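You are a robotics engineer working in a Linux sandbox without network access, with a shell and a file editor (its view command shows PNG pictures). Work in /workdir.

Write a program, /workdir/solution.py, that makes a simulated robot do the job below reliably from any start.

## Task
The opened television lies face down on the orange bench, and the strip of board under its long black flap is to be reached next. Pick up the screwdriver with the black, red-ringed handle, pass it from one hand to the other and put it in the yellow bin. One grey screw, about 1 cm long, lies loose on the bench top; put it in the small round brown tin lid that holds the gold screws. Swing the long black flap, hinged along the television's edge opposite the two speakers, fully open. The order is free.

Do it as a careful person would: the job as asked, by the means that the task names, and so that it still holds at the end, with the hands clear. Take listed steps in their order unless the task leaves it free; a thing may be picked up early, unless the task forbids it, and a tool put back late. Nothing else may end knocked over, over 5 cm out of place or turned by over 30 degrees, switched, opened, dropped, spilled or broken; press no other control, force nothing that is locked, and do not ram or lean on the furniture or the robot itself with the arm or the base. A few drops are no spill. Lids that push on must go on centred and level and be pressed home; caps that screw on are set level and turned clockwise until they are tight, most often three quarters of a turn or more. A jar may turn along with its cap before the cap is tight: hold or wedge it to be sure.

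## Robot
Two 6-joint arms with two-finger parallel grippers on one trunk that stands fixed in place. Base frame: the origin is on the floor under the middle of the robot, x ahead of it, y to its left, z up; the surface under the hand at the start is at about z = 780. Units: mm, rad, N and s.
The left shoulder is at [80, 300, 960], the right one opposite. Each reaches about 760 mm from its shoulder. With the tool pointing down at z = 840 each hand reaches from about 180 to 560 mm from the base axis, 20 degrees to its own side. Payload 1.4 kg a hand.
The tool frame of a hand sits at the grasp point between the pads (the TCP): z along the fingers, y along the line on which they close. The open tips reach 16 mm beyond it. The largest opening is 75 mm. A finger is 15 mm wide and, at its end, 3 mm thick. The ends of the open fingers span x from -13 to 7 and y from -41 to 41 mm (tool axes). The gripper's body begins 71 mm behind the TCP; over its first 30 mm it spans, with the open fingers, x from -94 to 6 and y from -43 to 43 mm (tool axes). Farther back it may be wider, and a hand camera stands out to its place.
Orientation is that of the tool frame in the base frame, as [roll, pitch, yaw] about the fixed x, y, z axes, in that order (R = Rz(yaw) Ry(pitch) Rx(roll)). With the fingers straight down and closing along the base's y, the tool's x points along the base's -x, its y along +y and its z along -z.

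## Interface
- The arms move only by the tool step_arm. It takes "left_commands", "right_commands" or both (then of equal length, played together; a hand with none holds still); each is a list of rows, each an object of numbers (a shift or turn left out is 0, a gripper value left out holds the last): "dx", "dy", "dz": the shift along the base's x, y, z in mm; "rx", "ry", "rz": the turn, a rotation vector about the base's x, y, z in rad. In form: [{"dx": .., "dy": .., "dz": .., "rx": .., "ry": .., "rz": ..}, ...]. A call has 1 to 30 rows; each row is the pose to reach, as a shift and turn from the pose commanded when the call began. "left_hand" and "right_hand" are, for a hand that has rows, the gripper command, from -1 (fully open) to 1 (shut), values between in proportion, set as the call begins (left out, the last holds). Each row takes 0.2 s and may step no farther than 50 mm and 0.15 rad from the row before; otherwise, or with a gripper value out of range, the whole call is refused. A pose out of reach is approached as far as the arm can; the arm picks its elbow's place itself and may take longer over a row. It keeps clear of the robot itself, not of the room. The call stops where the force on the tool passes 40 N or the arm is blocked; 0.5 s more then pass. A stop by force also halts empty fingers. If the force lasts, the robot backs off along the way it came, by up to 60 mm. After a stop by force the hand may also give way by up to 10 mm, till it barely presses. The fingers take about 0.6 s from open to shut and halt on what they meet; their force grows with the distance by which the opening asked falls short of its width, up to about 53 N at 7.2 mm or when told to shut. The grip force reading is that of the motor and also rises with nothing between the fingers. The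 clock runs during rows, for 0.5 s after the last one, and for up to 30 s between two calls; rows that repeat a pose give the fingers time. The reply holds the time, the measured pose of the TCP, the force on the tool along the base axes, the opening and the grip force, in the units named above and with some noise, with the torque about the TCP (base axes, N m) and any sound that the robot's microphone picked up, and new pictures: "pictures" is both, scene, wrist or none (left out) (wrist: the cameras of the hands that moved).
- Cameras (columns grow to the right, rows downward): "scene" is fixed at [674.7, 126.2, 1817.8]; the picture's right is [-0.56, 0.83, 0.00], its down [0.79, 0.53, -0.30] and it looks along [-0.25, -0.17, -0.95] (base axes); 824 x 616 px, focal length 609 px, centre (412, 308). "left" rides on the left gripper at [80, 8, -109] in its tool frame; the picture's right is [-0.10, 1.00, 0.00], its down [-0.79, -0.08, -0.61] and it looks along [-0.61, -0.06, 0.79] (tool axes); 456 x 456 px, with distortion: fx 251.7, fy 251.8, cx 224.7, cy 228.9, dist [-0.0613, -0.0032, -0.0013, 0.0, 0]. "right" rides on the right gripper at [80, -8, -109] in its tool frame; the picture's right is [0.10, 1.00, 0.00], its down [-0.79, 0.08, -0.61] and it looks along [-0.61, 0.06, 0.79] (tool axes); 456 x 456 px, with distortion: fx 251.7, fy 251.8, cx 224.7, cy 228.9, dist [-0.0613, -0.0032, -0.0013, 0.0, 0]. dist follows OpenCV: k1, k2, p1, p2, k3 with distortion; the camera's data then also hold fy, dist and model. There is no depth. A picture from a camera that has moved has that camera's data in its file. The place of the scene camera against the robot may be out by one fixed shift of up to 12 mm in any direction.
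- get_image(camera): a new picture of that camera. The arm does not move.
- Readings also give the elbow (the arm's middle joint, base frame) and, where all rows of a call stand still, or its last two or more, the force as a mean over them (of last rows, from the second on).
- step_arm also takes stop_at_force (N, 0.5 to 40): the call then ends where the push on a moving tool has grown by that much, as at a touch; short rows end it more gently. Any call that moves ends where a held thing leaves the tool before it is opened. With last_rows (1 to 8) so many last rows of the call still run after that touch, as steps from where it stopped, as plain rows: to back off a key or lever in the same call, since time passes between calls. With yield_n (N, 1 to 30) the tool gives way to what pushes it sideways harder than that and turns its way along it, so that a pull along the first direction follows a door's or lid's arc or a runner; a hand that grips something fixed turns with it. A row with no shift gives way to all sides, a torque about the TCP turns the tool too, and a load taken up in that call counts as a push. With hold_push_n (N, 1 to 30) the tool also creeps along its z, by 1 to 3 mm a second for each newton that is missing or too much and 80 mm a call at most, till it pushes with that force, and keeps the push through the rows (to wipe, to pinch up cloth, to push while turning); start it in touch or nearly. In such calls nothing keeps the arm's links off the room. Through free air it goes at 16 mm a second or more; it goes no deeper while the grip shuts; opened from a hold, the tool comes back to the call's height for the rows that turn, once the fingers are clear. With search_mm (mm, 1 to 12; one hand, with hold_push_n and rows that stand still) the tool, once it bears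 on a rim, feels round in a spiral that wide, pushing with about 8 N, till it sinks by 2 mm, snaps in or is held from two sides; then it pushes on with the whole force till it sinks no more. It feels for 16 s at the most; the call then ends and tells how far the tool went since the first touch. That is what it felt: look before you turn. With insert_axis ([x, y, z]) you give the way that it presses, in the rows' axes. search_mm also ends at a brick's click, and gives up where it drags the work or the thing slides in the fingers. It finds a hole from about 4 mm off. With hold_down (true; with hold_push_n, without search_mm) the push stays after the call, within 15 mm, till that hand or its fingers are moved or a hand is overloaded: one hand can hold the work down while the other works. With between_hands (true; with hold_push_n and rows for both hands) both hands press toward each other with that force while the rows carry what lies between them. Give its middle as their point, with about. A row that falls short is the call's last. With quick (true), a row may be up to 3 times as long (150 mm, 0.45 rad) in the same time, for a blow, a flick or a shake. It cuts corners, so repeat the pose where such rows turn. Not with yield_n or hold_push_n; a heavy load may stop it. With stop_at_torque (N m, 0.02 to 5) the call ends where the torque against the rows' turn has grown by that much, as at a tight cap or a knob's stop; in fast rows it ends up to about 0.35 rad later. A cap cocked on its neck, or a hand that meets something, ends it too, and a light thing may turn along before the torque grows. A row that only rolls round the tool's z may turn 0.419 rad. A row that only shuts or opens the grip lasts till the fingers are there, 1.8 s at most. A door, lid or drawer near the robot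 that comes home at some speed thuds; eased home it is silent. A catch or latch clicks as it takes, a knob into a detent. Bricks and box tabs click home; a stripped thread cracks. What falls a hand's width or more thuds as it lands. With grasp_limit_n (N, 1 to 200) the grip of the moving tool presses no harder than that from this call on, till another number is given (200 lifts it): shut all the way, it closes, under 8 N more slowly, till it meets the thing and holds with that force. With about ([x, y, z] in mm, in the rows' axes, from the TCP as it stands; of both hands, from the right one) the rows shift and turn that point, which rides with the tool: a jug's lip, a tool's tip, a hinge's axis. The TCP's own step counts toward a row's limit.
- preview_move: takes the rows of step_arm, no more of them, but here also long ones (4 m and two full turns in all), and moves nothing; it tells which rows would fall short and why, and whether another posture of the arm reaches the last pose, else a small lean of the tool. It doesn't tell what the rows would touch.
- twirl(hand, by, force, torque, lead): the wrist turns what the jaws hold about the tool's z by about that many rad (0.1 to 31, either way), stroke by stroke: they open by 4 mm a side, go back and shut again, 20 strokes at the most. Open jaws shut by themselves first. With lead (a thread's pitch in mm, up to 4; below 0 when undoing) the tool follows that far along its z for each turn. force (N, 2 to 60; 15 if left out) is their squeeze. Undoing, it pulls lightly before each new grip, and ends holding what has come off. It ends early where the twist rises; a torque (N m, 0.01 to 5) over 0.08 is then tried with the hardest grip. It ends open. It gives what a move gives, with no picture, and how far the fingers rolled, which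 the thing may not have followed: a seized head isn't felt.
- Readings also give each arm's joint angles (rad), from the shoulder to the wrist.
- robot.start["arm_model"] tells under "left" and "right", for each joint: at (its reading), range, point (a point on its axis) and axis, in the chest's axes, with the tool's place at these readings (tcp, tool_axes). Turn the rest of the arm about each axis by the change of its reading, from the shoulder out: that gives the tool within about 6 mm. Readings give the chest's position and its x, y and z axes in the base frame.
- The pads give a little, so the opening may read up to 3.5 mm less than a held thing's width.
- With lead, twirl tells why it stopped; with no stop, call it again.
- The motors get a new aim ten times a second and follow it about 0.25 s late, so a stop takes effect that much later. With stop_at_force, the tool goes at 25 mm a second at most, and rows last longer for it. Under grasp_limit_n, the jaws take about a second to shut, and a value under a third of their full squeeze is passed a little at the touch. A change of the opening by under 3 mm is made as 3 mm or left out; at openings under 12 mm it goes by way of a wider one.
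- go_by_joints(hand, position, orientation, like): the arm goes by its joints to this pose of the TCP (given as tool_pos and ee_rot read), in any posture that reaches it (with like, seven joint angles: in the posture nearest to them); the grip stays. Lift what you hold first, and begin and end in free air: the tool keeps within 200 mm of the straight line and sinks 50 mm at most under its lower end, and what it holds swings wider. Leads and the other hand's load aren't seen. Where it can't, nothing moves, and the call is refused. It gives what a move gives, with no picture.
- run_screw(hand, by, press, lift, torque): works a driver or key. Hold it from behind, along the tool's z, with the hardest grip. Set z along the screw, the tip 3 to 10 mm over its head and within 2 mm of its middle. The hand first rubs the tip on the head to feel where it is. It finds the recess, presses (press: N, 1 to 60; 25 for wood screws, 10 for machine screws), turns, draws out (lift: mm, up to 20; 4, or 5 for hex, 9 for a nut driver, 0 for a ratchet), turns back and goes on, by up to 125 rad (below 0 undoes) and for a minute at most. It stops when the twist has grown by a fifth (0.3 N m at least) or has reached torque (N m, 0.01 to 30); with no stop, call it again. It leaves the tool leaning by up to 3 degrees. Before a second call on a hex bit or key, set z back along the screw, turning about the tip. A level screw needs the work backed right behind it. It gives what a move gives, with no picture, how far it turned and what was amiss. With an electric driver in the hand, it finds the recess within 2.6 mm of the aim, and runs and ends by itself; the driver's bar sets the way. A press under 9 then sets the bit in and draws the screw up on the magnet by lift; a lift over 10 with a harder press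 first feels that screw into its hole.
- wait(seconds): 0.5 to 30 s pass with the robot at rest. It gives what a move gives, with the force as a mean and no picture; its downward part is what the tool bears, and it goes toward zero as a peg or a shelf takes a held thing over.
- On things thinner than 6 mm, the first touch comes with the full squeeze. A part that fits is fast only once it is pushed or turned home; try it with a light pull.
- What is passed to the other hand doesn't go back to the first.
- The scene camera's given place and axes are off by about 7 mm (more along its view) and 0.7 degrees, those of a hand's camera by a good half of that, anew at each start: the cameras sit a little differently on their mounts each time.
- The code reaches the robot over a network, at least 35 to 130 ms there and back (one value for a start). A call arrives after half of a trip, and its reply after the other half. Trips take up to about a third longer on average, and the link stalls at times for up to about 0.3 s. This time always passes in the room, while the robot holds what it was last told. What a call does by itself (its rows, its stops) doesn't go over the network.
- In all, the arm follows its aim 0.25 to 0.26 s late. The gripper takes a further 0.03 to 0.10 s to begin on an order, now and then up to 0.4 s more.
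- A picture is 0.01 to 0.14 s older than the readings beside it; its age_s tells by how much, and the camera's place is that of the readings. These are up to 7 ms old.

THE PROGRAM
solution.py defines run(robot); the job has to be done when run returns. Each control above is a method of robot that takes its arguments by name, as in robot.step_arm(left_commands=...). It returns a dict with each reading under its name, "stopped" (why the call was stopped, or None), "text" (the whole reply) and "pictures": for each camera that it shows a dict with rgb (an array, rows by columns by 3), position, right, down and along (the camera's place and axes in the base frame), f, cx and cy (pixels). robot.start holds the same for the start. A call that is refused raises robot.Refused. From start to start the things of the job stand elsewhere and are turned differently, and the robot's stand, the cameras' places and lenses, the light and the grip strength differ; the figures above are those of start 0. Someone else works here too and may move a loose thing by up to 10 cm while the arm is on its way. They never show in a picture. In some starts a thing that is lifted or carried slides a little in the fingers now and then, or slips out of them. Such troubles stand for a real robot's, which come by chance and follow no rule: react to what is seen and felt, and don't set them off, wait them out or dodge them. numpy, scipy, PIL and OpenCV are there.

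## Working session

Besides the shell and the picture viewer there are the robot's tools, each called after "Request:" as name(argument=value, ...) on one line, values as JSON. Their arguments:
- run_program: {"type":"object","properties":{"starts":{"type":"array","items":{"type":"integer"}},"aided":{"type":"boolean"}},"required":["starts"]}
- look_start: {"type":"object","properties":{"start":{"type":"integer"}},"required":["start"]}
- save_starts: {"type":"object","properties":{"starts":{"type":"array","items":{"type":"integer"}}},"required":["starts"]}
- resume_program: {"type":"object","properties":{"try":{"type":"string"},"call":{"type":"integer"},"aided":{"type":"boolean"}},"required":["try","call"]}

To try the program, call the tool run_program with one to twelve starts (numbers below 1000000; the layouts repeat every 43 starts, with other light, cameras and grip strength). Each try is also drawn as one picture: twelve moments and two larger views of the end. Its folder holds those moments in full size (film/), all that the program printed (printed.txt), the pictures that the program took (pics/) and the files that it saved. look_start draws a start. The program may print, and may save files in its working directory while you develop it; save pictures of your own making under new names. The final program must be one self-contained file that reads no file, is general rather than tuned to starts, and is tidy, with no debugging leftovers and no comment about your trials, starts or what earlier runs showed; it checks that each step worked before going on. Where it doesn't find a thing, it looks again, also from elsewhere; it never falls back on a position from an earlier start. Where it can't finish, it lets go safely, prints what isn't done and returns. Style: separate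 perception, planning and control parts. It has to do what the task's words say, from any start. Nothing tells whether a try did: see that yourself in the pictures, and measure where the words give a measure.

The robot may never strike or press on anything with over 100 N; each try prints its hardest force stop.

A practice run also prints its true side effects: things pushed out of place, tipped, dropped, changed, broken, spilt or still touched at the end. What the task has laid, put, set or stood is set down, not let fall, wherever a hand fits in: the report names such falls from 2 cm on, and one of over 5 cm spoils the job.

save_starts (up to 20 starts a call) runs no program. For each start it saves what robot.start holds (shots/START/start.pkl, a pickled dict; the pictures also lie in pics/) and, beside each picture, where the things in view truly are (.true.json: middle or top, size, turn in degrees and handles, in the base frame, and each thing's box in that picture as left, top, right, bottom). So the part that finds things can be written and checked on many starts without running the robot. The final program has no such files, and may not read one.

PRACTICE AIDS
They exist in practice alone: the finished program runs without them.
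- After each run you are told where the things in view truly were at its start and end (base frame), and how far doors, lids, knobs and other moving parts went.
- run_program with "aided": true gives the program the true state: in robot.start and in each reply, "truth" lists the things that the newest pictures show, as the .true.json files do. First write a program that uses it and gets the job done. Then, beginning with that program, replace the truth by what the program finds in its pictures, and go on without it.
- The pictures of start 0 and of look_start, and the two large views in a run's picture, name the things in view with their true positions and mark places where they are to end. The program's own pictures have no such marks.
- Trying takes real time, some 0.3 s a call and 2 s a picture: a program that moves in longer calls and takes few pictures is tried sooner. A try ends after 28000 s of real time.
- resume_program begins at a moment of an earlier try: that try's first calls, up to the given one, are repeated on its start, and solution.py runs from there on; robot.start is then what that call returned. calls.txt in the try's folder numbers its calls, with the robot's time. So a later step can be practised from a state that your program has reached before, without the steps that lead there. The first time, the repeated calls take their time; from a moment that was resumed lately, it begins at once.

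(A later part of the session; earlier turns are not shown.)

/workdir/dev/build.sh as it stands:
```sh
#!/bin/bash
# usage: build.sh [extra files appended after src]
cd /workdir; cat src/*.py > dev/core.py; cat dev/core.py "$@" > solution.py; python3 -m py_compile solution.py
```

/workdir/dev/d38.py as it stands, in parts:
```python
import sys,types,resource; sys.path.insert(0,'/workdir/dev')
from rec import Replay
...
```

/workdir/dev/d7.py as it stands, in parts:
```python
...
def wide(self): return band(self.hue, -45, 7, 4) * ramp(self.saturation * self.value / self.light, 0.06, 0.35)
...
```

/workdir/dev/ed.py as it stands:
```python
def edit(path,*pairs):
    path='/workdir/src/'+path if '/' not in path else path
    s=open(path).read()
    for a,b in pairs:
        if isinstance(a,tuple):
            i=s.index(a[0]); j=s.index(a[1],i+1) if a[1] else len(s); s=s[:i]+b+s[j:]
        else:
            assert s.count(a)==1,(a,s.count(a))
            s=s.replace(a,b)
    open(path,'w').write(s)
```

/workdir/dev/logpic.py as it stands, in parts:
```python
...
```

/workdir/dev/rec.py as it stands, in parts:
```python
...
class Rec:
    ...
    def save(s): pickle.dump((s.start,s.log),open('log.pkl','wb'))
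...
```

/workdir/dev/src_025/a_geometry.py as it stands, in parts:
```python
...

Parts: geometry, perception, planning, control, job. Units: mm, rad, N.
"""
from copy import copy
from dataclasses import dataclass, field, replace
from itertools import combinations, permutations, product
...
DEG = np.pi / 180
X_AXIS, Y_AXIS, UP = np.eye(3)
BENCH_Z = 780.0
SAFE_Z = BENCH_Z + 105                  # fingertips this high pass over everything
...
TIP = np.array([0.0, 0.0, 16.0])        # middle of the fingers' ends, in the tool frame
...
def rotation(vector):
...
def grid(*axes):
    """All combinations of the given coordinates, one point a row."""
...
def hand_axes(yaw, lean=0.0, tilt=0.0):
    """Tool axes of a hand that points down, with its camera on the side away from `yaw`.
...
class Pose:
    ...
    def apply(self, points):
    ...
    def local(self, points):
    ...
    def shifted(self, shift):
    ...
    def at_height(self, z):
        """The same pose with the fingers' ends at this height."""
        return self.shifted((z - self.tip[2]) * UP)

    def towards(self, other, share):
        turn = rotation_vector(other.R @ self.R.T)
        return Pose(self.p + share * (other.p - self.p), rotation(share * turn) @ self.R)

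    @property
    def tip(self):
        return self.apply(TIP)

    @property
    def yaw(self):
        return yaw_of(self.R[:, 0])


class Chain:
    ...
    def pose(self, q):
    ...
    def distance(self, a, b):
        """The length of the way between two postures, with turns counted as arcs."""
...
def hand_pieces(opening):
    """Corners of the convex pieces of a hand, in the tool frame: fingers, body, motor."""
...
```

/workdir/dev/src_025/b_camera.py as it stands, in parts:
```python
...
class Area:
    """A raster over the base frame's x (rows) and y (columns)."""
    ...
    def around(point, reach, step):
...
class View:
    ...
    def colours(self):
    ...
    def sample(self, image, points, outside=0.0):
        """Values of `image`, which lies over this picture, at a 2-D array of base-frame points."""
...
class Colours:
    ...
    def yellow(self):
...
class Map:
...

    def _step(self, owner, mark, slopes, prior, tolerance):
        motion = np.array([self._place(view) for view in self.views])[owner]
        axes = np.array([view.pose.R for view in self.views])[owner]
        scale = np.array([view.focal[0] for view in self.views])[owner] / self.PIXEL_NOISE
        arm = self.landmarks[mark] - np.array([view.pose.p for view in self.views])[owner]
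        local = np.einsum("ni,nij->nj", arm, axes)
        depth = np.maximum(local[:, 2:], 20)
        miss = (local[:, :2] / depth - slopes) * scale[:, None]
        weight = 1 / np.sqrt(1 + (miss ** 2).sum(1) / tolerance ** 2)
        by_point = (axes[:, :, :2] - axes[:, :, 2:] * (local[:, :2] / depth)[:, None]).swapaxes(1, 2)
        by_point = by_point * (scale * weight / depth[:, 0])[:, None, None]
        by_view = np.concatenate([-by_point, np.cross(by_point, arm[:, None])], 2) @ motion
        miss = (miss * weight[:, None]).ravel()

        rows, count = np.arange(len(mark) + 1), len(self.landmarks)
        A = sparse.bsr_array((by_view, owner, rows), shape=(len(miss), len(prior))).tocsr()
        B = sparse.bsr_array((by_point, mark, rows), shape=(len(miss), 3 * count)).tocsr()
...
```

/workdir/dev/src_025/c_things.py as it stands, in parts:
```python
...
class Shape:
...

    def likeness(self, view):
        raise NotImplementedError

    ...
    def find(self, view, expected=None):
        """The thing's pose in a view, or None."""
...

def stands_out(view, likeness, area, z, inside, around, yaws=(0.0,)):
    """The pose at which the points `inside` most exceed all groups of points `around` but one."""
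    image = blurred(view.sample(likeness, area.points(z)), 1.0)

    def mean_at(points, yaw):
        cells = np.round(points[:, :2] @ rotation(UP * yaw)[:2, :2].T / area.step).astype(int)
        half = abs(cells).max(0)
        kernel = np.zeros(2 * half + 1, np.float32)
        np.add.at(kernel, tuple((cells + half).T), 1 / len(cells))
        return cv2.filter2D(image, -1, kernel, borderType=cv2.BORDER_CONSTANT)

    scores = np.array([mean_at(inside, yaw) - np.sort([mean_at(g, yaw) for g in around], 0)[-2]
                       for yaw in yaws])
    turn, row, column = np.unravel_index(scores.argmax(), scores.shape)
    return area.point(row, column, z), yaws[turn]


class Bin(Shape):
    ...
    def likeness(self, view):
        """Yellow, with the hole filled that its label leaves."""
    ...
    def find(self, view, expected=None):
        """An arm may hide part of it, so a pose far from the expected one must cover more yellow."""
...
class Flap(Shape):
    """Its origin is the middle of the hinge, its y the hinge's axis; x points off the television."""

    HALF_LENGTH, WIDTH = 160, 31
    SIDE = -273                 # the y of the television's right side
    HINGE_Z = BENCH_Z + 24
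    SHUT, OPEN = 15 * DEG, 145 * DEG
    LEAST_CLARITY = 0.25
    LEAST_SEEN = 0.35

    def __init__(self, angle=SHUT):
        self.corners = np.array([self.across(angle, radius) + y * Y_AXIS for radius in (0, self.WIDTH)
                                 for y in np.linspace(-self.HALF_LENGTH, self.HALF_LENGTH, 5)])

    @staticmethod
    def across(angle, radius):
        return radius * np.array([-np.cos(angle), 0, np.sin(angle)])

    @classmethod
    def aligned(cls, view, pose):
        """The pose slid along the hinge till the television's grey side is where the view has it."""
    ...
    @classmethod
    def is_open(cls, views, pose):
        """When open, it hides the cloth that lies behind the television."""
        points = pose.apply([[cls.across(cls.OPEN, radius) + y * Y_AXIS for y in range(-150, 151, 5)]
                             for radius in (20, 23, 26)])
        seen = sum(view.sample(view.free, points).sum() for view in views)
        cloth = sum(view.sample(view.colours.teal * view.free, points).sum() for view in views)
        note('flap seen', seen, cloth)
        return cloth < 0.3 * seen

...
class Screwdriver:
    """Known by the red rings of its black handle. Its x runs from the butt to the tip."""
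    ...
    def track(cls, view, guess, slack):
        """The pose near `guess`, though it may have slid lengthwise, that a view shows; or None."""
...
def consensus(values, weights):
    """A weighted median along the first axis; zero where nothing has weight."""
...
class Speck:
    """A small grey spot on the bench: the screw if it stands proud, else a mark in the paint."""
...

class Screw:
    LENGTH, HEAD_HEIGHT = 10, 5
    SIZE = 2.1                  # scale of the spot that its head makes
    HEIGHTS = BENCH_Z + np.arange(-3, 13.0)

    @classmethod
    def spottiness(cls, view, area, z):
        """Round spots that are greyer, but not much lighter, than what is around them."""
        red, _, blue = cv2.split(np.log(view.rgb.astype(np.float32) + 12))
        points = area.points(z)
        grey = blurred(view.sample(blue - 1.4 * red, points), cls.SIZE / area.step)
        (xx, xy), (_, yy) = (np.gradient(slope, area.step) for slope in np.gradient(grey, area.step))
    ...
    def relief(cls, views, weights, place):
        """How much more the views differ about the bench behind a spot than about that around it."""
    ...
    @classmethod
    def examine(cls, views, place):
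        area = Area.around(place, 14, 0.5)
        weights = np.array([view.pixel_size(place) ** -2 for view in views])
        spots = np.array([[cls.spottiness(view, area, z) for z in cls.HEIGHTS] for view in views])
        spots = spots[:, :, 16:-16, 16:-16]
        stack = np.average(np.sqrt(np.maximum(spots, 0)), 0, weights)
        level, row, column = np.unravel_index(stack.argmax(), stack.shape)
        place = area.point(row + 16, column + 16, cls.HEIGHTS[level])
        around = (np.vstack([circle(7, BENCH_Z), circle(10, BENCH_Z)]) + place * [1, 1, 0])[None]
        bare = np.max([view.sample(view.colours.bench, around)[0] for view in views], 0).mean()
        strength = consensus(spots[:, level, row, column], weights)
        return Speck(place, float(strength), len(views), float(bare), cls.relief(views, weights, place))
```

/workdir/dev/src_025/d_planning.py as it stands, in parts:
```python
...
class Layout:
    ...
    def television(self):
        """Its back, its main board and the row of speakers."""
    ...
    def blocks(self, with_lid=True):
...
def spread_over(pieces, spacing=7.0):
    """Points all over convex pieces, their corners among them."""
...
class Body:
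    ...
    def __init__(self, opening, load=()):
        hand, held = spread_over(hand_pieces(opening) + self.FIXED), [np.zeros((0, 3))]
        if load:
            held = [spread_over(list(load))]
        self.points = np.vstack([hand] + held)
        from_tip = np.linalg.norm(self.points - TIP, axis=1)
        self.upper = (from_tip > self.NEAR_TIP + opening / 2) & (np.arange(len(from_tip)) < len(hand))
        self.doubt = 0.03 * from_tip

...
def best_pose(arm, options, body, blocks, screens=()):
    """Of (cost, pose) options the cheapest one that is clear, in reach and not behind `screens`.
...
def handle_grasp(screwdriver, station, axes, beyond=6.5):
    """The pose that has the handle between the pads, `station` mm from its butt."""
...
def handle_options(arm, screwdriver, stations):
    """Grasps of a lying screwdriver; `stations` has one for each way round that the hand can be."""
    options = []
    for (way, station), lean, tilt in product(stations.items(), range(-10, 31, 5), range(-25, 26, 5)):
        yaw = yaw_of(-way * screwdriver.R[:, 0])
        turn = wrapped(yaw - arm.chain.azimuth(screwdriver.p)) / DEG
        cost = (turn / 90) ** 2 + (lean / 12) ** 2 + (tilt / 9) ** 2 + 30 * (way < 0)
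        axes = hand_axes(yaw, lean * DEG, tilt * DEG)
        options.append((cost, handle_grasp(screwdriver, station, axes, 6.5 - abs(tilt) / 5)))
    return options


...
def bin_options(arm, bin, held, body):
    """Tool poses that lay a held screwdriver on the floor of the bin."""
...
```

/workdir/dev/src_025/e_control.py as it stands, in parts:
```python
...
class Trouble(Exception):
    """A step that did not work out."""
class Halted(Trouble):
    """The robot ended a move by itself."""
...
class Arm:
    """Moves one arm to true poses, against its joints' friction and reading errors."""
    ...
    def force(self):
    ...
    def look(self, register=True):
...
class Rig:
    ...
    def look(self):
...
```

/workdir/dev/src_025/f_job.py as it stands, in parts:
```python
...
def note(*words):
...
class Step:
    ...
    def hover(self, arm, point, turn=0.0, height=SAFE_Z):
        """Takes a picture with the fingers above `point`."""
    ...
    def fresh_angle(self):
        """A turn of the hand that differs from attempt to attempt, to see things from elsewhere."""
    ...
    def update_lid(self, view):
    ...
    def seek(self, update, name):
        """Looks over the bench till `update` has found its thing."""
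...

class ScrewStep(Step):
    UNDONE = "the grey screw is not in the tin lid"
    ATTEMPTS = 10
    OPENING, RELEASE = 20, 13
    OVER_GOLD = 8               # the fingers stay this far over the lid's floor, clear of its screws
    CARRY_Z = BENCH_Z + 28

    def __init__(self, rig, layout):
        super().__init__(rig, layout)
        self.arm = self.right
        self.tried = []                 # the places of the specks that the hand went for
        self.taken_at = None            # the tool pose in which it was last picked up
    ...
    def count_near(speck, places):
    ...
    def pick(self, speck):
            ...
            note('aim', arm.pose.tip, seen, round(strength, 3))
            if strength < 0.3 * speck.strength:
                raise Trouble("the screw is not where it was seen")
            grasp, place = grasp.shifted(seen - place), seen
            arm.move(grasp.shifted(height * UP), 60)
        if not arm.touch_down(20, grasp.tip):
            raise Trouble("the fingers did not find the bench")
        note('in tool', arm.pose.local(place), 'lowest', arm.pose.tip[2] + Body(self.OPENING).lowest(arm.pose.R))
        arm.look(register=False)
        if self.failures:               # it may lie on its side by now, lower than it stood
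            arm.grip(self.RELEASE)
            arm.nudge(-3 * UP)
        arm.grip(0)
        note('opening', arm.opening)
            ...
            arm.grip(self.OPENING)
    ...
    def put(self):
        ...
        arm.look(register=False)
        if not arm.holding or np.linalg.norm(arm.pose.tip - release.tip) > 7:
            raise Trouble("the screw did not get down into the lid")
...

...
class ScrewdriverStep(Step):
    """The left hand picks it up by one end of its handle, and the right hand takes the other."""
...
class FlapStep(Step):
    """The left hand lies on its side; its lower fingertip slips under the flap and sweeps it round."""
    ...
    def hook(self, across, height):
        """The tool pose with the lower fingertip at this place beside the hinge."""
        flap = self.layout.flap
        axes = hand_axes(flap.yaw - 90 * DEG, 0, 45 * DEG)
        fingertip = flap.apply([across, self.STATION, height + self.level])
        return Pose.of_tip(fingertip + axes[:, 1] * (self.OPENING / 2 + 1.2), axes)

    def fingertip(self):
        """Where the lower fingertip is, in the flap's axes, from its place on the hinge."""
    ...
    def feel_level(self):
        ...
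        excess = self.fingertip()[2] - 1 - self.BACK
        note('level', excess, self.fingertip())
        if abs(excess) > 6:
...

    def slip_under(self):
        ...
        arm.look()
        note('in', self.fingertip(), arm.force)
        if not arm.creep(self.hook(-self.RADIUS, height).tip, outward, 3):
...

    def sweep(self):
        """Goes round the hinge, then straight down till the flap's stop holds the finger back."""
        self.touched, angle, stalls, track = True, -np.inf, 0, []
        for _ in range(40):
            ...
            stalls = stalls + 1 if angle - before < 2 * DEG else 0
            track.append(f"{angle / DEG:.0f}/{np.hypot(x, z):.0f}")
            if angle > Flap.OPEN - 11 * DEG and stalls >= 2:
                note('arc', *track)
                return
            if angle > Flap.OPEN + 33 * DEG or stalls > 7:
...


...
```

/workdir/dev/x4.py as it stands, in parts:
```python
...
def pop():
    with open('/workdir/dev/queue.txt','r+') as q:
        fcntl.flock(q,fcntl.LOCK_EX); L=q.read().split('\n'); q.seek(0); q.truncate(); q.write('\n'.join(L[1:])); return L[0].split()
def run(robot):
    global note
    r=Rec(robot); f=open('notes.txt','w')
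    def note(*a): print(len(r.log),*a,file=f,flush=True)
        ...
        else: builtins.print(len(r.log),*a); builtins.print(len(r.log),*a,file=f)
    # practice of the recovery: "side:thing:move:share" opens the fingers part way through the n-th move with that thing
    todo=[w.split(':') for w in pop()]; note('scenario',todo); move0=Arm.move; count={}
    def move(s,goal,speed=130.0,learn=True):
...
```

```bash
cd /workdir; awk 'length>100 && $0 !~ /^ *note\(/ {print FILENAME":"FNR": "$0}' src/*.py | sed 's/^src\///'
```

```text
b_camera.py:187:         inside, outside = cv2.remap(self.image, np.float32([points + inward, points - inward]), None,
b_camera.py:249:     BARE_FROM = -40             # left of this y lies the television, which warm light makes look wooden
b_camera.py:268:             keys, found = cv2.SIFT_create(2500, contrastThreshold=0.012).detectAndCompute(grey, mask)
b_camera.py:477:         by_point = (axes[:, :, :2] - axes[:, :, 2:] * (local[:, :2] / depth)[:, None]).swapaxes(1, 2)
c_things.py:113:         """An arm may hide part of it, so a pose far from the expected one must cover more yellow."""
c_things.py:167:         """How much the greyest spot in the lid stands out from its brown, its gold and its shade."""
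c_things.py:180:     """Its origin is the middle of the hinge, its y the hinge's axis; x points off the television."""
c_things.py:190:         self.corners = np.array([self.across(angle, radius) + y * Y_AXIS for radius in (0, self.WIDTH)
c_things.py:199:         """The pose slid along the hinge till the television's grey side is where the view has it."""
c_things.py:209:         points = pose.apply([[cls.across(cls.OPEN, radius) + y * Y_AXIS for y in range(-150, 151, 5)]
c_things.py:225:         place, yaw = stands_out(view, self.likeness(view) * view.free, Area(450, 830, -150, 640, 3.0),
c_things.py:239:     RING_FACES = np.array([0, 0, 0, 1.06])      # red that faces the tip, against red that faces outward
c_things.py:343:             moved = np.linalg.norm(pose.p - guess.p) + 50 * np.linalg.norm(pose.R[:, 0] - guess.R[:, 0])
c_things.py:390:         (xx, xy), (_, yy) = (np.gradient(slope, area.step) for slope in np.gradient(grey, area.step))
c_things.py:416:         """Place and strength of the strongest spot within `reach` of where the screw is expected."""
c_things.py:425:         """How much more the views differ about the bench behind a spot than about that around it."""
c_things.py:434:             excess.append(odd[apart < 2.8].mean() - np.percentile(odd[(apart > 7) & (apart < 12)], 75))
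c_things.py:449:         return Speck(place, float(strength), len(views), float(bare), cls.relief(views, weights, place))
d_planning.py:74:         bench = self.flap.apply(grid([-220, -140], range(-360, -700, -70), [BENCH_Z - Flap.HINGE_Z]))
d_planning.py:103:         self.upper = (from_tip > self.NEAR_TIP + opening / 2) & (np.arange(len(from_tip)) < len(hand))
d_planning.py:148:     """A pose that looks down from `tip`, turned by `turn` if the arm can, and as upright as it can."""
d_planning.py:177:     for (way, station), lean, tilt in product(stations.items(), range(-10, 31, 5), range(-25, 26, 5)):
d_planning.py:239:             giver_axes, taker_axes = (rotation(-Y_AXIS * pitch * DEG) @ hand_axes(0, 0, side * cls.TILT)
d_planning.py:252:     """The lowest height of the fingers' ends, from `least` up, at which the way between is clear."""
e_control.py:95:             commands += list(np.linspace(a, b, int(self.chain.distance(a, b) / self.LONGEST_ROW) + 2)[1:])
e_control.py:104:             reasons = [reply["stopped"]] + [f"{key}: {reply[key]}" for key in reply if "reach" in key]
e_control.py:126:         """Each joint's command leads it by what friction takes; that is learnt from the readings."""
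e_control.py:169:             aside *= np.clip(np.linalg.norm(aside) - 0.8, 0, 0.5 * step) / (np.linalg.norm(aside) + 1e-6)
f_job.py:98:         self.layout.flap = Flap.aligned(scene, Flap().find(scene, self.layout.flap) or self.layout.flap)
f_job.py:151:         views = [self.hover(self.left, (610, y), self.fresh_angle(), SAFE_Z + 90) for y in (170, 370)]
f_job.py:164:     OVER_GOLD = 8               # the fingers stay this far over the lid's floor, clear of its screws
f_job.py:207:         return max(specks, key=lambda speck: speck.merit * 0.6 ** self.count_near(speck, self.tried))
f_job.py:260:             if not self.update_lid(arm.look()) or np.linalg.norm(layout.lid - expected) > 2 * self.MOVED:
f_job.py:366:         if not Screwdriver.THINNEST - min(self.failures, 3) < arm.opening < 2.5 * Screwdriver.RADIUS:
f_job.py:440:         release = best_pose(arm, bin_options(arm, layout.bin, self.held, body), body, layout.blocks())
f_job.py:484:     """The left hand lies on its side; its lower fingertip slips under the flap and sweeps it round."""
f_job.py:510:         if not Flap.is_open([self.hover(self.arm, self.layout.flap.apply([15, 0, 0]))], self.layout.flap):
```

```bash
cd /workdir; python3 - <<'E'
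import sys; sys.path.insert(0,'dev')
from ed import edit
edit('a_geometry.py',("dataclass, field, replace","dataclass, field"),
 ("Parts: geometry, perception, planning, control, job. Units: mm, rad, N.","Parts: geometry, perception, planning, control, job. Units: mm and rad."))
edit('b_camera.py',
("""        inside, outside = cv2.remap(self.image, np.float32([points + inward, points - inward]), None,
                                    cv2.INTER_LINEAR)
""","""        pixels = np.float32([points + inward, points - inward])
        inside, outside = cv2.remap(self.image, pixels, None, cv2.INTER_LINEAR)
"""),
("    BARE_FROM = -40             # left of this y lies the television, which warm light makes look wooden",
 "    BARE_FROM = -40             # the television, which can look like wood, lies left of this y"),
("""            keys, found = cv2.SIFT_create(2500, contrastThreshold=0.012).detectAndCompute(grey, mask)
""","""            detector = cv2.SIFT_create(2500, contrastThreshold=0.012)
            keys, found = detector.detectAndCompute(grey, mask)
"""),
("""        miss = (local[:, :2] / depth - slopes) * scale[:, None]
""","""        expected = local[:, :2] / depth
        miss = (expected - slopes) * scale[:, None]
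"""),
("axes[:, :, 2:] * (local[:, :2] / depth)[:, None]).swapaxes(1, 2)","axes[:, :, 2:] * expected[:, None]).swapaxes(1, 2)"),
("""    def _step(self, owner, mark, slopes, prior, tolerance):
""","""    def _step(self, owner, mark, slopes, prior, tolerance):
        \"\"\"One step, with the landmarks eliminated; view `owner` sees landmark `mark` at `slopes`.\"\"\"
"""),
)
edit('c_things.py',
('"""An arm may hide part of it, so a pose far from the expected one must cover more yellow."""',
 '"""An arm may hide part of it, so an unexpected pose must cover more yellow."""'),
('"""How much the greyest spot in the lid stands out from its brown, its gold and its shade."""',
 '"""How much the greyest spot in the lid stands out from its brown, gold and shade."""'),
('"""Its origin is the middle of the hinge, its y the hinge\'s axis; x points off the television."""',
 '"""Its origin is the middle of the hinge and its y the axis; x points off the television."""'),
("""        self.corners = np.array([self.across(angle, radius) + y * Y_AXIS for radius in (0, self.WIDTH)
                                 for y in np.linspace(-self.HALF_LENGTH, self.HALF_LENGTH, 5)])
""","""        self.corners = np.array([self.across(angle, radius) + y * Y_AXIS
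                                 for radius in (0, self.WIDTH)
                                 for y in np.linspace(-self.HALF_LENGTH, self.HALF_LENGTH, 5)])
"""),
('"""The pose slid along the hinge till the television\'s grey side is where the view has it."""',
 '"""The pose slid along the hinge till the television\'s grey side is where it is seen."""'),
(("    def is_open(cls, views, pose):","    def likeness"),'''    def is_open(cls, view, pose):
        """When open, it hides the cloth that lies behind the television."""
        points = pose.apply([cls.across(cls.OPEN, radius) + grid([0], range(-150, 151, 5), [0])
                             for radius in (20, 23, 26)])
        seen = view.sample(view.free, points).sum()
        cloth = view.sample(view.colours.teal * view.free, points).sum()
        note('flap seen', seen, cloth)
        return cloth < 0.3 * seen

'''),
("""        place, yaw = stands_out(view, self.likeness(view) * view.free, Area(450, 830, -150, 640, 3.0),
                                self.HINGE_Z + 4, grid([-8, 0, 8], along), ends + sides,
                                np.arange(-24, 25, 3) * DEG)
""","""        place, yaw = stands_out(view, self.likeness(view) * view.free, self.RANGE, self.HINGE_Z + 4,
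                                grid([-8, 0, 8], along), ends + sides, np.arange(-24, 25, 3) * DEG)
"""),
("""    SHUT, OPEN = 15 * DEG, 145 * DEG
""","""    SHUT, OPEN = 15 * DEG, 145 * DEG
    RANGE = Area(450, 830, -150, 640, 3.0)
"""),
("""    def across(angle, radius):
""","""    def across(angle, radius):
        \"\"\"A point beside the hinge; the angle is 0 when level over the television.\"\"\"
"""),
("inside, around, yaws=(0.0,)):","inside, around, yaws):"),
("    RING_FACES = np.array([0, 0, 0, 1.06])      # red that faces the tip, against red that faces outward",
 "    RING_FACES = np.array([0, 0, 0, 1.06])      # red facing the tip, against red facing outward"),
("""            moved = np.linalg.norm(pose.p - guess.p) + 50 * np.linalg.norm(pose.R[:, 0] - guess.R[:, 0])
""","""            turned = np.linalg.norm(pose.R[:, 0] - guess.R[:, 0])
            moved = np.linalg.norm(pose.p - guess.p) + 50 * turned
"""),
("""        (xx, xy), (_, yy) = (np.gradient(slope, area.step) for slope in np.gradient(grey, area.step))
""","""        slopes = np.gradient(grey, area.step)
        (xx, xy), (_, yy) = (np.gradient(slope, area.step) for slope in slopes)
"""),
('"""Place and strength of the strongest spot within `reach` of where the screw is expected."""',
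 '"""Place and strength of the strongest spot within `reach` of the expected place."""'),
('"""How much more the views differ about the bench behind a spot than about that around it."""',
 '"""How much more the views differ about the bench behind a spot than about that around."""'),
("""            excess.append(odd[apart < 2.8].mean() - np.percentile(odd[(apart > 7) & (apart < 12)], 75))
""","""            behind, around = odd[apart < 2.8], odd[(apart > 7) & (apart < 12)]
            excess.append(behind.mean() - np.percentile(around, 75))
"""),
("""        strength = consensus(spots[:, level, row, column], weights)
        return Speck(place, float(strength), len(views), float(bare), cls.relief(views, weights, place))
""","""        strength = float(consensus(spots[:, level, row, column], weights))
        return Speck(place, strength, len(views), float(bare), cls.relief(views, weights, place))
"""),
("""    def examine(cls, views, place):
""","""    def examine(cls, views, place):
        \"\"\"The speck next to `place`, with all that tells a screw from a mark.\"\"\"
"""),
("""class Screw:
""","""class Screw:
    \"\"\"The loose grey screw, which is only a few pixels wide.\"\"\"

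"""),
)
edit('d_planning.py',
("""        bench = self.flap.apply(grid([-220, -140], range(-360, -700, -70), [BENCH_Z - Flap.HINGE_Z]))
""","""        bench = grid([-220, -140], range(-360, -700, -70), [BENCH_Z - Flap.HINGE_Z])
        bench = self.flap.apply(bench)
"""),
(("        hand, held = spread_over(hand_pieces","        self.doubt"),"""        hand = spread_over(hand_pieces(opening) + self.FIXED)
        self.points = np.vstack([hand, spread_over(list(load))]) if load else hand
        from_tip = np.linalg.norm(self.points - TIP, axis=1)
        self.upper = from_tip > self.NEAR_TIP + opening / 2
        self.upper[len(hand):] = False
"""),
('"""A pose that looks down from `tip`, turned by `turn` if the arm can, and as upright as it can."""',
 '"""A pose that looks down from `tip`, as upright as can be and if possible turned by `turn`."""'),
("""    for (way, station), lean, tilt in product(stations.items(), range(-10, 31, 5), range(-25, 26, 5)):
""","""    for way, lean, tilt in product(stations, range(-10, 31, 5), range(-25, 26, 5)):
"""),
("handle_grasp(screwdriver, station, axes, 6.5 - abs(tilt) / 5)","handle_grasp(screwdriver, stations[way], axes, 6.5 - abs(tilt) / 5)"),
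("""            giver_axes, taker_axes = (rotation(-Y_AXIS * pitch * DEG) @ hand_axes(0, 0, side * cls.TILT)
                                      for side in (-1, 1))
""","""            pitched = rotation(-Y_AXIS * pitch * DEG)
            giver_axes, taker_axes = (pitched @ hand_axes(0, 0, s * cls.TILT) for s in (-1, 1))
"""),
('"""The lowest height of the fingers\' ends, from `least` up, at which the way between is clear."""',
 '"""The lowest height of the fingers\' ends, from `least` up, at which the way is clear."""'),
)
edit('e_control.py',
("""            commands += list(np.linspace(a, b, int(self.chain.distance(a, b) / self.LONGEST_ROW) + 2)[1:])
""","""            count = int(self.chain.distance(a, b) / self.LONGEST_ROW) + 2
            commands += list(np.linspace(a, b, count)[1:])
"""),
("""            reasons = [reply["stopped"]] + [f"{key}: {reply[key]}" for key in reply if "reach" in key]
""","""            reasons = [reply["stopped"], *(f"{k}: {v}" for k, v in reply.items() if "reach" in k)]
"""),
('''"""Each joint's command leads it by what friction takes; that is learnt from the readings."""''',
 '''"""Each joint's command leads it by what friction takes, as learnt from the readings."""'''),
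("""            aside *= np.clip(np.linalg.norm(aside) - 0.8, 0, 0.5 * step) / (np.linalg.norm(aside) + 1e-6)
""","""            off = np.linalg.norm(aside)
            aside *= np.clip(off - 0.8, 0, 0.5 * step) / (off + 1e-6)
"""),
(("    @property\n    def force(self):","    @property\n    def error"),""),
)
edit('f_job.py',
("""        self.layout.flap = Flap.aligned(scene, Flap().find(scene, self.layout.flap) or self.layout.flap)
""","""        known = self.layout.flap
        self.layout.flap = Flap.aligned(scene, Flap().find(scene, known) or known)
"""),
("""        views = [self.hover(self.left, (610, y), self.fresh_angle(), SAFE_Z + 90) for y in (170, 370)]
""","""        views = [self.hover(self.left, (610, y), self.fresh_angle(), SAFE_Z + 90)
                 for y in (170, 370)]
"""),
("    OVER_GOLD = 8               # the fingers stay this far over the lid's floor, clear of its screws",
 "    OVER_GOLD = 8               # this far over the lid's floor the fingers clear its screws"),
("""        return max(specks, key=lambda speck: speck.merit * 0.6 ** self.count_near(speck, self.tried))
""","""        if not specks:
            raise Trouble("the screw is nowhere to be seen")
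        return max(specks, key=lambda s: s.merit * 0.6 ** self.count_near(s, self.tried))
"""),
("""            if not self.update_lid(arm.look()) or np.linalg.norm(layout.lid - expected) > 2 * self.MOVED:
""","""            found = self.update_lid(arm.look())
            if not found or np.linalg.norm(layout.lid - expected) > 2 * self.MOVED:
"""),
("""        if not Screwdriver.THINNEST - min(self.failures, 3) < arm.opening < 2.5 * Screwdriver.RADIUS:
""","""        least = Screwdriver.THINNEST - min(self.failures, 3)
        if not least < arm.opening < 2.5 * Screwdriver.RADIUS:
"""),
("""        release = best_pose(arm, bin_options(arm, layout.bin, self.held, body), body, layout.blocks())
""","""        options = bin_options(arm, layout.bin, self.held, body)
        release = best_pose(arm, options, body, layout.blocks())
"""),
('"""The left hand lies on its side; its lower fingertip slips under the flap and sweeps it round."""',
 '"""The left hand, tilted, slips its lower fingertip under the flap and sweeps it round."""'),
("""        if not Flap.is_open([self.hover(self.arm, self.layout.flap.apply([15, 0, 0]))], self.layout.flap):
""","""        flap = self.layout.flap
        if not Flap.is_open(self.hover(self.arm, flap.apply([15, 0, 0])), flap):
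"""),
("        arm.look(register=False)\n        if self.failures: ","        if self.failures: "),
("        arm.look(register=False)\n        if not arm.holding or np","        if not arm.holding or np"),
("self.fingertip(), arm.force)","self.fingertip())"),
("self.touched, angle, stalls, track = True, -np.inf, 0, []","self.touched, angle, stalls = True, -np.inf, 0"),
("""            track.append(f"{angle / DEG:.0f}/{np.hypot(x, z):.0f}")
""",""),
("                note('arc', *track)\n                return","                note('arc', angle / DEG, np.hypot(x, z))\n                return"),
("        note('arc', *track)\n","        note('arc', angle / DEG, np.hypot(x, z))\n"),
("""class ScrewStep(Step):
""","""class ScrewStep(Step):
    \"\"\"The right hand pinches the screw from above and sets it down in the middle of the lid.\"\"\"

"""),
)
E
awk 'length>100 && $0 !~ /^ *note\(/ {print FILENAME":"FNR": "$0}' src/*.py; dev/build.sh; python3 dev/final.py /tmp/f.py; python3 -m py_compile /tmp/f.py
```

```text
src/b_camera.py:470:         """One step, with the landmarks eliminated; view `owner` sees landmark `mark` at `slopes`."""
```

```bash
cd /workdir; python3 - <<'E'
import sys; sys.path.insert(0,'dev')
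from ed import edit
edit('b_camera.py',('"""One step, with the landmarks eliminated; view `owner` sees landmark `mark` at `slopes`."""','"""One Gauss-Newton step; view `owner` sees landmark `mark` at `slopes`."""'))
E
cat > dev/x5.py <<'E'


import sys,fcntl,resource; sys.path.insert(0,'/workdir/dev')
from rec import Rec
from dataclasses import replace
np.set_printoptions(precision=1,suppress=True,linewidth=200,legacy='1.25')
work=run
def pop():
    with open('/workdir/dev/queue.txt','r+') as q:
        fcntl.flock(q,fcntl.LOCK_EX); L=q.read().split('\n'); q.seek(0); q.truncate(); q.write('\n'.join(L[1:])); return L[0].split()
def run(robot):
    global note
    r=Rec(robot); f=open('notes.txt','w')
    def note(*a): print(len(r.log),*a,file=f,flush=True)
    import builtins
    global print
    def print(*a,**k):
        if 'file' in k: builtins.print(*a,**k)
        else:
            u=resource.getrusage(0); a=a+(f'[{u.ru_maxrss/1e3:.0f}MB {u.ru_utime:.0f}s]',)
            builtins.print(len(r.log),*a); builtins.print(len(r.log),*a,file=f,flush=True)
    # practice of the recovery: wrong beliefs stand in for moved things
    todo={w.split(':')[0]:[float(x) for x in w.split(':')[1].split(',')] for w in pop()}; note('scenario',todo)
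    search0,put0,locate0,nudge0=ScrewStep.search,ScrewStep.put,ScrewdriverStep.locate,Arm.nudge
    def search(s):
        b=search0(s)
        if todo.get('fail',[0])[0]>0: todo['fail'][0]-=1; raise Trouble('practice')
        if 'speck' in todo: return replace(b,place=b.place+np.r_[todo.pop('speck'),0])
        return b
    def put(s):
        if 'lid' in todo: s.layout.lid=s.layout.lid+np.r_[todo.pop('lid'),0]
        return put0(s)
    def locate(s,arm):
        p=locate0(s,arm)
        return p.shifted(np.r_[todo.pop('sd'),0]) if 'sd' in todo else p
    sweep0=FlapStep.sweep
    def sweep(s):
        if 'flap' in todo:
            n=[todo.pop('flap')[0]]
            def nudge(a,shift):
                n[0]-=1
                if n[0]<0: Arm.nudge=nudge0; raise Halted('practice')
                return nudge0(a,shift)
            Arm.nudge=nudge
        return sweep0(s)
    ScrewStep.search,ScrewStep.put,ScrewdriverStep.locate,FlapStep.sweep=search,put,locate,sweep
    try: work(r)
    finally:
        r.save(); f.close()
E
cat > dev/queue.txt <<'E'
fail:6
speck:60,-40 lid:-50,70 sd:60,-50 flap:4
speck:-15,20 lid:20,-25 sd:-20,15 flap:7
lid:70,60 sd:80,0 flap:2
E
dev/build.sh dev/x5.py
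```

```text
(no output)
```

Request:
run_program(starts=[107,109,110,111])

```text
start 107: the program ran to its end; ended at 463 s after 262 calls; force stops 0; side effects: none; picture: runs/026_start107/film.png
truly, at the start (base frame, mm): black cross-head screwdriver middle [487.0, 86.0, 807.0], turned -150.0 degrees; salvage bin middle [478.0, -306.0, 817.0], turned 21.0 degrees; tin lid middle [613.0, -219.0, 784.0], turned 95.0 degrees; source board cover middle [688.0, 311.0, 808.0], turned to -0.0 degrees (shut 0.0, open 130.0); tape on the bracket middle [400.0, 292.0, 801.0], its own corners [[388.0, 331.0, 801.0], [395.0, 251.0, 801.0], [413.0, 253.0, 801.0], [405.0, 333.0, 801.0]], 100% lying open; right speaker lead middle [427.0, 282.0, 803.0]; board screw middle [437.0, 288.0, 804.0], turned -85.0 degrees; key and sensor board middle [369.0, 286.0, 795.0], turned -85.0 degrees; speaker lead plug middle [446.0, 335.0, 808.0], turned 170.0 degrees; left speaker lead middle [414.0, 362.0, 806.0]; key lead middle [438.0, 346.0, 802.0]; key lead plug middle [484.0, 339.0, 808.0], turned 169.0 degrees; left speaker middle [377.0, 404.0, 813.0], turned -85.0 degrees; board screw middle [445.0, 203.0, 804.0], turned -85.0 degrees; main board middle [511.0, 253.0, 812.0], turned 170.0 degrees; backlight lead plug middle [505.0, 341.0, 808.0], turned 170.0 degrees
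truly, at the end (base frame, mm): black cross-head screwdriver middle [481.0, -307.0, 790.0], turned 109.0 degrees; salvage bin middle [475.0, -308.0, 817.0], turned 21.0 degrees; tin lid middle [613.0, -219.0, 784.0], turned 95.0 degrees; source board cover middle [720.0, 314.0, 813.0], turned to 130.0 degrees (shut 0.0, open 130.0); left speaker middle [379.0, 405.0, 813.0], turned -85.0 degrees; left speaker lead middle [415.0, 363.0, 806.0]; backlight lead middle [461.0, 467.0, 801.0]; tape on the backlight lead middle [471.0, 501.0, 799.0], its own corners [[440.0, 482.0, 799.0], [508.0, 503.0, 799.0], [503.0, 520.0, 799.0], [435.0, 498.0, 799.0]], 100% lying open; key lead middle [439.0, 347.0, 802.0]; key and sensor board middle [370.0, 287.0, 795.0], turned -85.0 degrees; speaker lead plug middle [447.0, 336.0, 808.0], turned 169.0 degrees; tape on the bracket middle [401.0, 293.0, 801.0], its own corners [[389.0, 332.0, 801.0], [396.0, 252.0, 801.0], [414.0, 254.0, 801.0], [407.0, 334.0, 801.0]], 100% lying open; right speaker lead middle [428.0, 283.0, 803.0]; key lead plug middle [485.0, 339.0, 808.0], turned 168.0 degrees; tape over the leads middle [497.0, 371.0, 800.0], its own corners [[461.0, 354.0, 799.0], [536.0, 370.0, 799.0], [532.0, 387.0, 799.0], [458.0, 371.0, 799.0]], 100% lying open; television bezel middle [534.0, 303.0, 789.0], turned -85.0 degrees
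truly, parts that move: source board cover turns from 0 (shut) to 130 (open) degrees: -0 at the start, -0 to 130 on the way, 130 at the end
47 Trouble: the screw is not where it was seen [312MB 23s]
solution.py:1150: RuntimeWarning: Mean of empty slice.
  excess.append(behind.mean() - np.percentile(around, 75))
  ret = ret.dtype.type(ret / rcount)
96 Trouble: the lid is not where it was seen [322MB 55s]
122 Trouble: the screwdriver is not where it was seen [336MB 73s]
215 Halted: practice [345MB 90s]
262 Done. [350MB 93s]

start 109: the program ran to its end; ended at 675 s after 336 calls; force stops 0; side effects: none; picture: runs/026_start109/film.png
truly, at the start (base frame, mm): black cross-head screwdriver middle [487.0, 86.0, 807.0], turned -150.0 degrees; salvage bin middle [539.0, -382.0, 817.0], turned -168.0 degrees; spare screw middle [452.0, -14.0, 784.0], turned -68.0 degrees; tin lid middle [585.0, -135.0, 784.0], turned 18.0 degrees; source board cover middle [688.0, 311.0, 808.0], turned to -0.0 degrees (shut 0.0, open 130.0); tape on the bracket middle [400.0, 292.0, 801.0], its own corners [[388.0, 331.0, 801.0], [395.0, 251.0, 801.0], [413.0, 253.0, 801.0], [405.0, 333.0, 801.0]], 100% lying open; right speaker lead middle [427.0, 282.0, 803.0]; board screw middle [437.0, 288.0, 804.0], turned -85.0 degrees; speaker lead plug middle [446.0, 335.0, 808.0], turned 170.0 degrees; key and sensor board middle [369.0, 286.0, 795.0], turned -85.0 degrees; left speaker lead middle [414.0, 362.0, 806.0]; key lead middle [438.0, 346.0, 802.0]; key lead plug middle [484.0, 339.0, 808.0], turned 169.0 degrees; left speaker middle [377.0, 404.0, 813.0], turned -85.0 degrees; board screw middle [445.0, 203.0, 804.0], turned -85.0 degrees; backlight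 lead plug middle [505.0, 341.0, 808.0], turned 170.0 degrees
truly, at the end (base frame, mm): black cross-head screwdriver middle [539.0, -379.0, 790.0], turned 99.0 degrees; salvage bin middle [538.0, -383.0, 817.0], turned -168.0 degrees; tin lid middle [585.0, -135.0, 784.0], turned 18.0 degrees; source board cover middle [719.0, 314.0, 813.0], turned to 130.0 degrees (shut 0.0, open 130.0); left speaker middle [378.0, 404.0, 813.0], turned -85.0 degrees; left speaker lead middle [414.0, 362.0, 806.0]; backlight lead middle [460.0, 467.0, 801.0]; tape on the backlight lead middle [470.0, 500.0, 799.0], its own corners [[439.0, 481.0, 799.0], [507.0, 503.0, 799.0], [502.0, 519.0, 799.0], [434.0, 498.0, 799.0]], 100% lying open; key lead middle [438.0, 347.0, 802.0]; key and sensor board middle [369.0, 286.0, 795.0], turned -85.0 degrees; tape on the bracket middle [401.0, 292.0, 801.0], its own corners [[388.0, 331.0, 801.0], [396.0, 252.0, 801.0], [413.0, 253.0, 801.0], [406.0, 333.0, 801.0]], 100% lying open; right speaker lead middle [427.0, 283.0, 803.0]; tape over the leads middle [496.0, 370.0, 800.0], its own corners [[460.0, 354.0, 799.0], [535.0, 370.0, 799.0], [532.0, 387.0, 799.0], [457.0, 370.0, 799.0]], 100% lying open; television bezel middle [533.0, 302.0, 789.0], turned -85.0 degrees; main board middle [511.0, 254.0, 812.0], turned 169.0 degrees; opened television middle [541.0, 303.0, 801.0], turned -85.0 degrees
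truly, parts that move: source board cover turns from 0 (shut) to 130 (open) degrees: -0 at the start, -0 to 130 on the way, 130 at the end
50 Trouble: practice [315MB 28s]
75 Trouble: practice [335MB 45s]
96 Trouble: practice [336MB 62s]
126 Trouble: practice [377MB 88s]
147 Trouble: practice [394MB 109s]
176 Trouble: practice [418MB 137s]
336 Done. [465MB 207s]

start 110: the program ran to its end; ended at 390 s after 227 calls; force stops 0; side effects: none; picture: runs/026_start110/film.png
truly, at the start (base frame, mm): black cross-head screwdriver middle [437.0, 86.0, 807.0], turned -150.0 degrees; salvage bin middle [437.0, -390.0, 817.0], turned -166.0 degrees; spare screw middle [370.0, -103.0, 784.0], turned -77.0 degrees; tin lid middle [557.0, -139.0, 784.0], turned 117.0 degrees; source board cover middle [638.0, 311.0, 808.0], turned to -0.0 degrees (shut 0.0, open 130.0); board screw middle [387.0, 288.0, 804.0], turned -85.0 degrees; speaker lead plug middle [396.0, 335.0, 808.0], turned 170.0 degrees; right speaker lead middle [377.0, 282.0, 803.0]; key lead plug middle [434.0, 339.0, 808.0], turned 169.0 degrees; key lead middle [388.0, 346.0, 802.0]; tape on the bracket middle [350.0, 292.0, 801.0], its own corners [[338.0, 331.0, 801.0], [345.0, 251.0, 801.0], [363.0, 253.0, 801.0], [355.0, 333.0, 801.0]], 100% lying open; backlight lead plug middle [455.0, 341.0, 808.0], turned 170.0 degrees; left speaker lead middle [364.0, 362.0, 806.0]; main board middle [461.0, 253.0, 812.0], turned 170.0 degrees; tape over the leads middle [445.0, 370.0, 800.0], its own corners [[410.0, 354.0, 799.0], [484.0, 370.0, 799.0], [481.0, 386.0, 799.0], [406.0, 370.0, 799.0]], 100% lying open; key and sensor board middle [319.0, 286.0, 795.0], turned -85.0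 degrees
truly, at the end (base frame, mm): black cross-head screwdriver middle [435.0, -392.0, 790.0], turned 100.0 degrees; salvage bin middle [437.0, -390.0, 817.0], turned -166.0 degrees; tin lid middle [557.0, -138.0, 784.0], turned 116.0 degrees; source board cover middle [670.0, 315.0, 813.0], turned to 130.0 degrees (shut 0.0, open 130.0); left speaker middle [329.0, 405.0, 813.0], turned -85.0 degrees; left speaker lead middle [365.0, 363.0, 806.0]; backlight lead middle [411.0, 467.0, 801.0]; tape on the backlight lead middle [422.0, 501.0, 799.0], its own corners [[390.0, 482.0, 799.0], [458.0, 503.0, 799.0], [453.0, 520.0, 799.0], [385.0, 498.0, 799.0]], 100% lying open; key lead middle [389.0, 347.0, 802.0]; tape on the bracket middle [351.0, 293.0, 801.0], its own corners [[339.0, 332.0, 801.0], [346.0, 252.0, 801.0], [364.0, 254.0, 801.0], [357.0, 334.0, 801.0]], 100% lying open; key and sensor board middle [320.0, 287.0, 795.0], turned -85.0 degrees; tape over the leads middle [447.0, 371.0, 800.0], its own corners [[411.0, 354.0, 799.0], [486.0, 370.0, 799.0], [483.0, 387.0, 799.0], [408.0, 371.0, 799.0]], 100% lying open; right speaker lead middle [378.0, 283.0, 803.0]; television bezel middle [484.0, 303.0, 789.0], turned -85.0 degrees; main board middle [462.0, 254.0, 812.0], turned 169.0 degrees; opened television middle [492.0, 304.0, 801.0], turned -85.0 degrees
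truly, parts that move: source board cover turns from 0 (shut) to 130 (open) degrees: -0 at the start, -0 to 130 on the way, 130 at the end
67 Trouble: the lid is not where it was seen [311MB 44s]
89 Trouble: the screwdriver is not where it was seen [311MB 56s]
180 Halted: practice [325MB 73s]
227 Done. [328MB 77s]

start 111: the program ran to its end; ended at 579 s after 337 calls; force stops 0; side effects: none; picture: runs/026_start111/film.png
truly, at the start (base frame, mm): black cross-head screwdriver middle [387.0, 86.0, 807.0], turned -150.0 degrees; salvage bin middle [410.0, -233.0, 817.0], turned 5.0 degrees; tin lid middle [524.0, -200.0, 784.0], turned 173.0 degrees; source board cover middle [588.0, 311.0, 808.0], turned to -0.0 degrees (shut 0.0, open 130.0); key lead plug middle [384.0, 339.0, 808.0], turned 169.0 degrees; backlight lead plug middle [405.0, 341.0, 808.0], turned 170.0 degrees; speaker lead plug middle [346.0, 335.0, 808.0], turned 170.0 degrees; main board middle [411.0, 253.0, 812.0], turned 170.0 degrees; board screw middle [337.0, 288.0, 804.0], turned -85.0 degrees; board screw middle [456.0, 305.0, 805.0], turned -85.0 degrees; opened television middle [440.0, 303.0, 801.0], turned -85.0 degrees; television bezel middle [433.0, 302.0, 789.0], turned -85.0 degrees; right speaker lead middle [327.0, 282.0, 803.0]; tape over the leads middle [395.0, 370.0, 800.0], its own corners [[360.0, 354.0, 799.0], [434.0, 370.0, 799.0], [431.0, 386.0, 799.0], [356.0, 370.0, 799.0]], 100% lying open; key lead middle [338.0, 346.0, 802.0]; tape on the bracket middle [300.0, 292.0, 801.0], its own corners [[288.0, 331.0, 801.0], [295.0, 251.0, 801.0], [313.0, 253.0, 801.0], [305.0, 333.0, 801.0]], 100% lying open
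truly, at the end (base frame, mm): black cross-head screwdriver middle [387.0, 87.0, 807.0], turned -150.0 degrees; salvage bin middle [410.0, -233.0, 817.0], turned 5.0 degrees; tin lid middle [524.0, -200.0, 784.0], turned 173.0 degrees; source board cover middle [620.0, 314.0, 813.0], turned to 130.0 degrees (shut 0.0, open 130.0); left speaker middle [279.0, 405.0, 813.0], turned -85.0 degrees; backlight lead middle [361.0, 468.0, 801.0]; left speaker lead middle [314.0, 363.0, 806.0]; tape on the backlight lead middle [372.0, 501.0, 799.0], its own corners [[340.0, 482.0, 799.0], [408.0, 503.0, 799.0], [403.0, 520.0, 799.0], [335.0, 498.0, 799.0]], 100% lying open; key lead middle [339.0, 347.0, 802.0]; tape over the leads middle [397.0, 371.0, 800.0], its own corners [[361.0, 355.0, 799.0], [436.0, 370.0, 799.0], [433.0, 387.0, 799.0], [358.0, 371.0, 799.0]], 100% lying open; key lead plug middle [385.0, 339.0, 808.0], turned 169.0 degrees; tape on the bracket middle [301.0, 293.0, 801.0], its own corners [[289.0, 332.0, 801.0], [296.0, 252.0, 801.0], [314.0, 254.0, 801.0], [307.0, 334.0, 801.0]], 100% lying open; key and sensor board middle [270.0, 287.0, 795.0], turned -85.0 degrees; right speaker lead middle [328.0, 283.0, 803.0]; television bezel middle [434.0, 303.0, 789.0], turned -85.0 degrees; opened television middle [441.0, 304.0, 801.0], turned -85.0 degrees
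truly, parts that move: source board cover turns from 0 (shut) to 130 (open) degrees: -0 at the start, -0 to 130 on the way, 130 at the end
62 Halted: stopped in row 10 (right hand): the held thing left the tool; the commanded pose is now the measured one [312MB 28s]
132 Trouble: the screwdriver is not where it was seen [352MB 62s]
141 Trouble: the screwdriver is not where it was seen [352MB 67s]
150 Trouble: the screwdriver is not where it was seen [355MB 71s]
157 Trouble: the screwdriver is not where it was seen [355MB 75s]
164 Trouble: the screwdriver is not where it was seen [355MB 80s]
171 Trouble: the screwdriver is not where it was seen [359MB 85s]
178 Trouble: the screwdriver is not where it was seen [359MB 90s]
185 Trouble: the screwdriver is not where it was seen [363MB 96s]
227 Halted: practice [372MB 104s]
287 Trouble: the finger did not meet the flap's stop [380MB 109s]
337 Not done: the screwdriver is not in the yellow bin. [386MB 115s]
```

```bash
cd /workdir; cut -c1-190 runs/026_start111/notes.txt; python3 dev/logpic.py 026_start111:129,132,138,141,147,150,154,157 -c 0,0,456,456,.7,4
```

```text
0 scenario {'speck': [60.0, -40.0], 'lid': [-50.0, 70.0], 'sd': [60.0, -50.0], 'flap': [4.0]}
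25 layout [610.7 303.7 804. ] [ 406.7 -241.3  780. ] [ 520.5 -211.3  781. ] [ 1.  -0.  -0.1 -1.8 -0.6  0.3] [-1.7  0.3 -0.   1.3 -0.8  1.1]
42 specks [422. -19. 786.] s0.208 v5 r0.24 0.229; [ 309. -132.  780.] s0.036 v2 r0.07 0.002; [ 334. -162.  782.] s0.019 v3 r-0.01 0.000;
42 grasp [481.9 -59.  780. ] [ 0.  0. -1.] -45.24722269892338 27.516212616309197
47 aim [479.5 -59.1 827.2] [480.9 -59.6 785. ] 0.21
49 aim [480.5 -58.5 802.6] [481.3 -59.6 785. ] 0.205
57     held back [-0.   3.  -2.4  2.8  0.5  0.   0. ]
57 in tool [-0.5  0.9 11.6] lowest 780.3777305585462
58 opening 1.1
60 release [ 471.  -139.4  789. ] [ 0.  0. -1.] -113.63726066289506 868.0
62 Halted: stopped in row 10 (right hand): the held thing left the tool; the commanded pose is now the measured one [312MB 28s]
66 grey in lid 0.097
68 grey in lid 0.07
70 grey in lid 0.097
95 specks [423. -18. 786.] s0.187 v7 r0.16 0.205; [ 304. -141.  782.] s0.026 v3 r0.21 0.005; [ 304. -141.  782.] s0.026 v3 r0.21 0.005;
95 grasp [423.3 -18.4 781.1] [ 0.2  0.  -1. ] -172.17791667585567 15.354833238308878
100 aim [420.5 -19.2 826.5] [423.8 -18.3 785. ] 0.251
102 aim [423.6 -15.  798.9] [424.6 -17.9 785. ] 0.233
107     held back [ 2.8  1.  -0.3 -0.3]
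107 in tool [ 2.2 -0.8 13.4] lowest 781.5267785359165
110 opening 4.3
112 release [ 522.2 -208.8  789. ] [ 0.  0. -1.] 101.17641502385933 848.0
116 lid [ 523.6 -208.2  781. ] 0.77501 4.3
118 lid [ 522.4 -206.9  781. ] 0.5888418 4.3
121 at [-1.  -0.8 -2.5]
124 grey in lid 0.386
129 sd [510.5  62.  808.4] -151.9833556619747 grasp [497.5  54.5 803.1] [ 0.2  0.  -1. ] -151.10290864617673
132 Trouble: the screwdriver is not where it was seen [352MB 62s]
137 sd [450.  116.3 808.5] -151.8756164349896 grasp [436.5 109.6 803.1] [ 0.1  0.2 -1. ] -152.7560634507876
141 Trouble: the screwdriver is not where it was seen [352MB 67s]
146 sd [454.7 116.7 808.5] -153.23101868866843 grasp [441.1 110.7 804.3] [ 0.2  0.3 -1. ] -155.89500630529074
150 Trouble: the screwdriver is not where it was seen [355MB 71s]
154 sd [453.6 116.4 808.5] -153.01336777253232 grasp [440.1 110.4 804.2] [ 0.2  0.3 -1. ] -155.67735538915463
157 Trouble: the screwdriver is not where it was seen [355MB 75s]
161 sd [451.9 115.2 808.5] -152.18179899178003 grasp [438.4 108.9 804.2] [ 0.2  0.3 -1. ] -154.84578660840234
164 Trouble: the screwdriver is not where it was seen [355MB 80s]
168 sd [455.5 118.3 808.6] -153.21720500407025 grasp [441.9 112.3 804.3] [ 0.2  0.3 -1. ] -155.88119262069256
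171 Trouble: the screwdriver is not where it was seen [359MB 85s]
175 sd [452.9 117.8 808.4] -152.79682682753543 grasp [439.4 111.7 804.2] [ 0.2  0.3 -1. ] -155.46081444415773
178 Trouble: the screwdriver is not where it was seen [359MB 90s]
182 sd [451.8 115.9 808.5] -151.98664626856697 grasp [438.4 109.6 804.2] [ 0.1  0.3 -1. ] -154.65063388518928
185 Trouble: the screwdriver is not where it was seen [363MB 96s]
191 flap [619.3 300.6 804. ] [619.3 300.6 804. ] -> [613.7 312.6 804. ] 1.200091183568791 0.43579867 0.62499976
208     held back [ 1.2  0.8  0.8  0.6  1.1  1.4  1.7  0.8  1.2  0.2  0.4 -0.2]
209 level -5.474267329441204 [-54.2   1.5  -9.5]
214 in [-38.9  -0.4   7.1]
227 Halted: practice [372MB 104s]
240     held back [ 1.6 -0.   1.2  1.1  1.   1.2 -0.1  0. ]
241 level -0.4886472534456061 [-55.    1.2  -4.5]
246 in [-39.8   0.2   3.8]
285 arc -142.79229595627447 20.923358439851953
287 Trouble: the finger did not meet the flap's stop [380MB 109s]
301     held back [ 1.4  1.   0.8  1.   1.6  0.1  1.5  0.2 -0.1]
302 level -0.858934824790822 [-55.2   1.7  -4.9]
308 in [-39.1  -0.1   7.8]
332 arc 163.42788458127052 16.342407266173783
336 flap seen 183 24.89698
337 Not done: the screwdriver is not in the yellow bin. [386MB 115s]
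8
```

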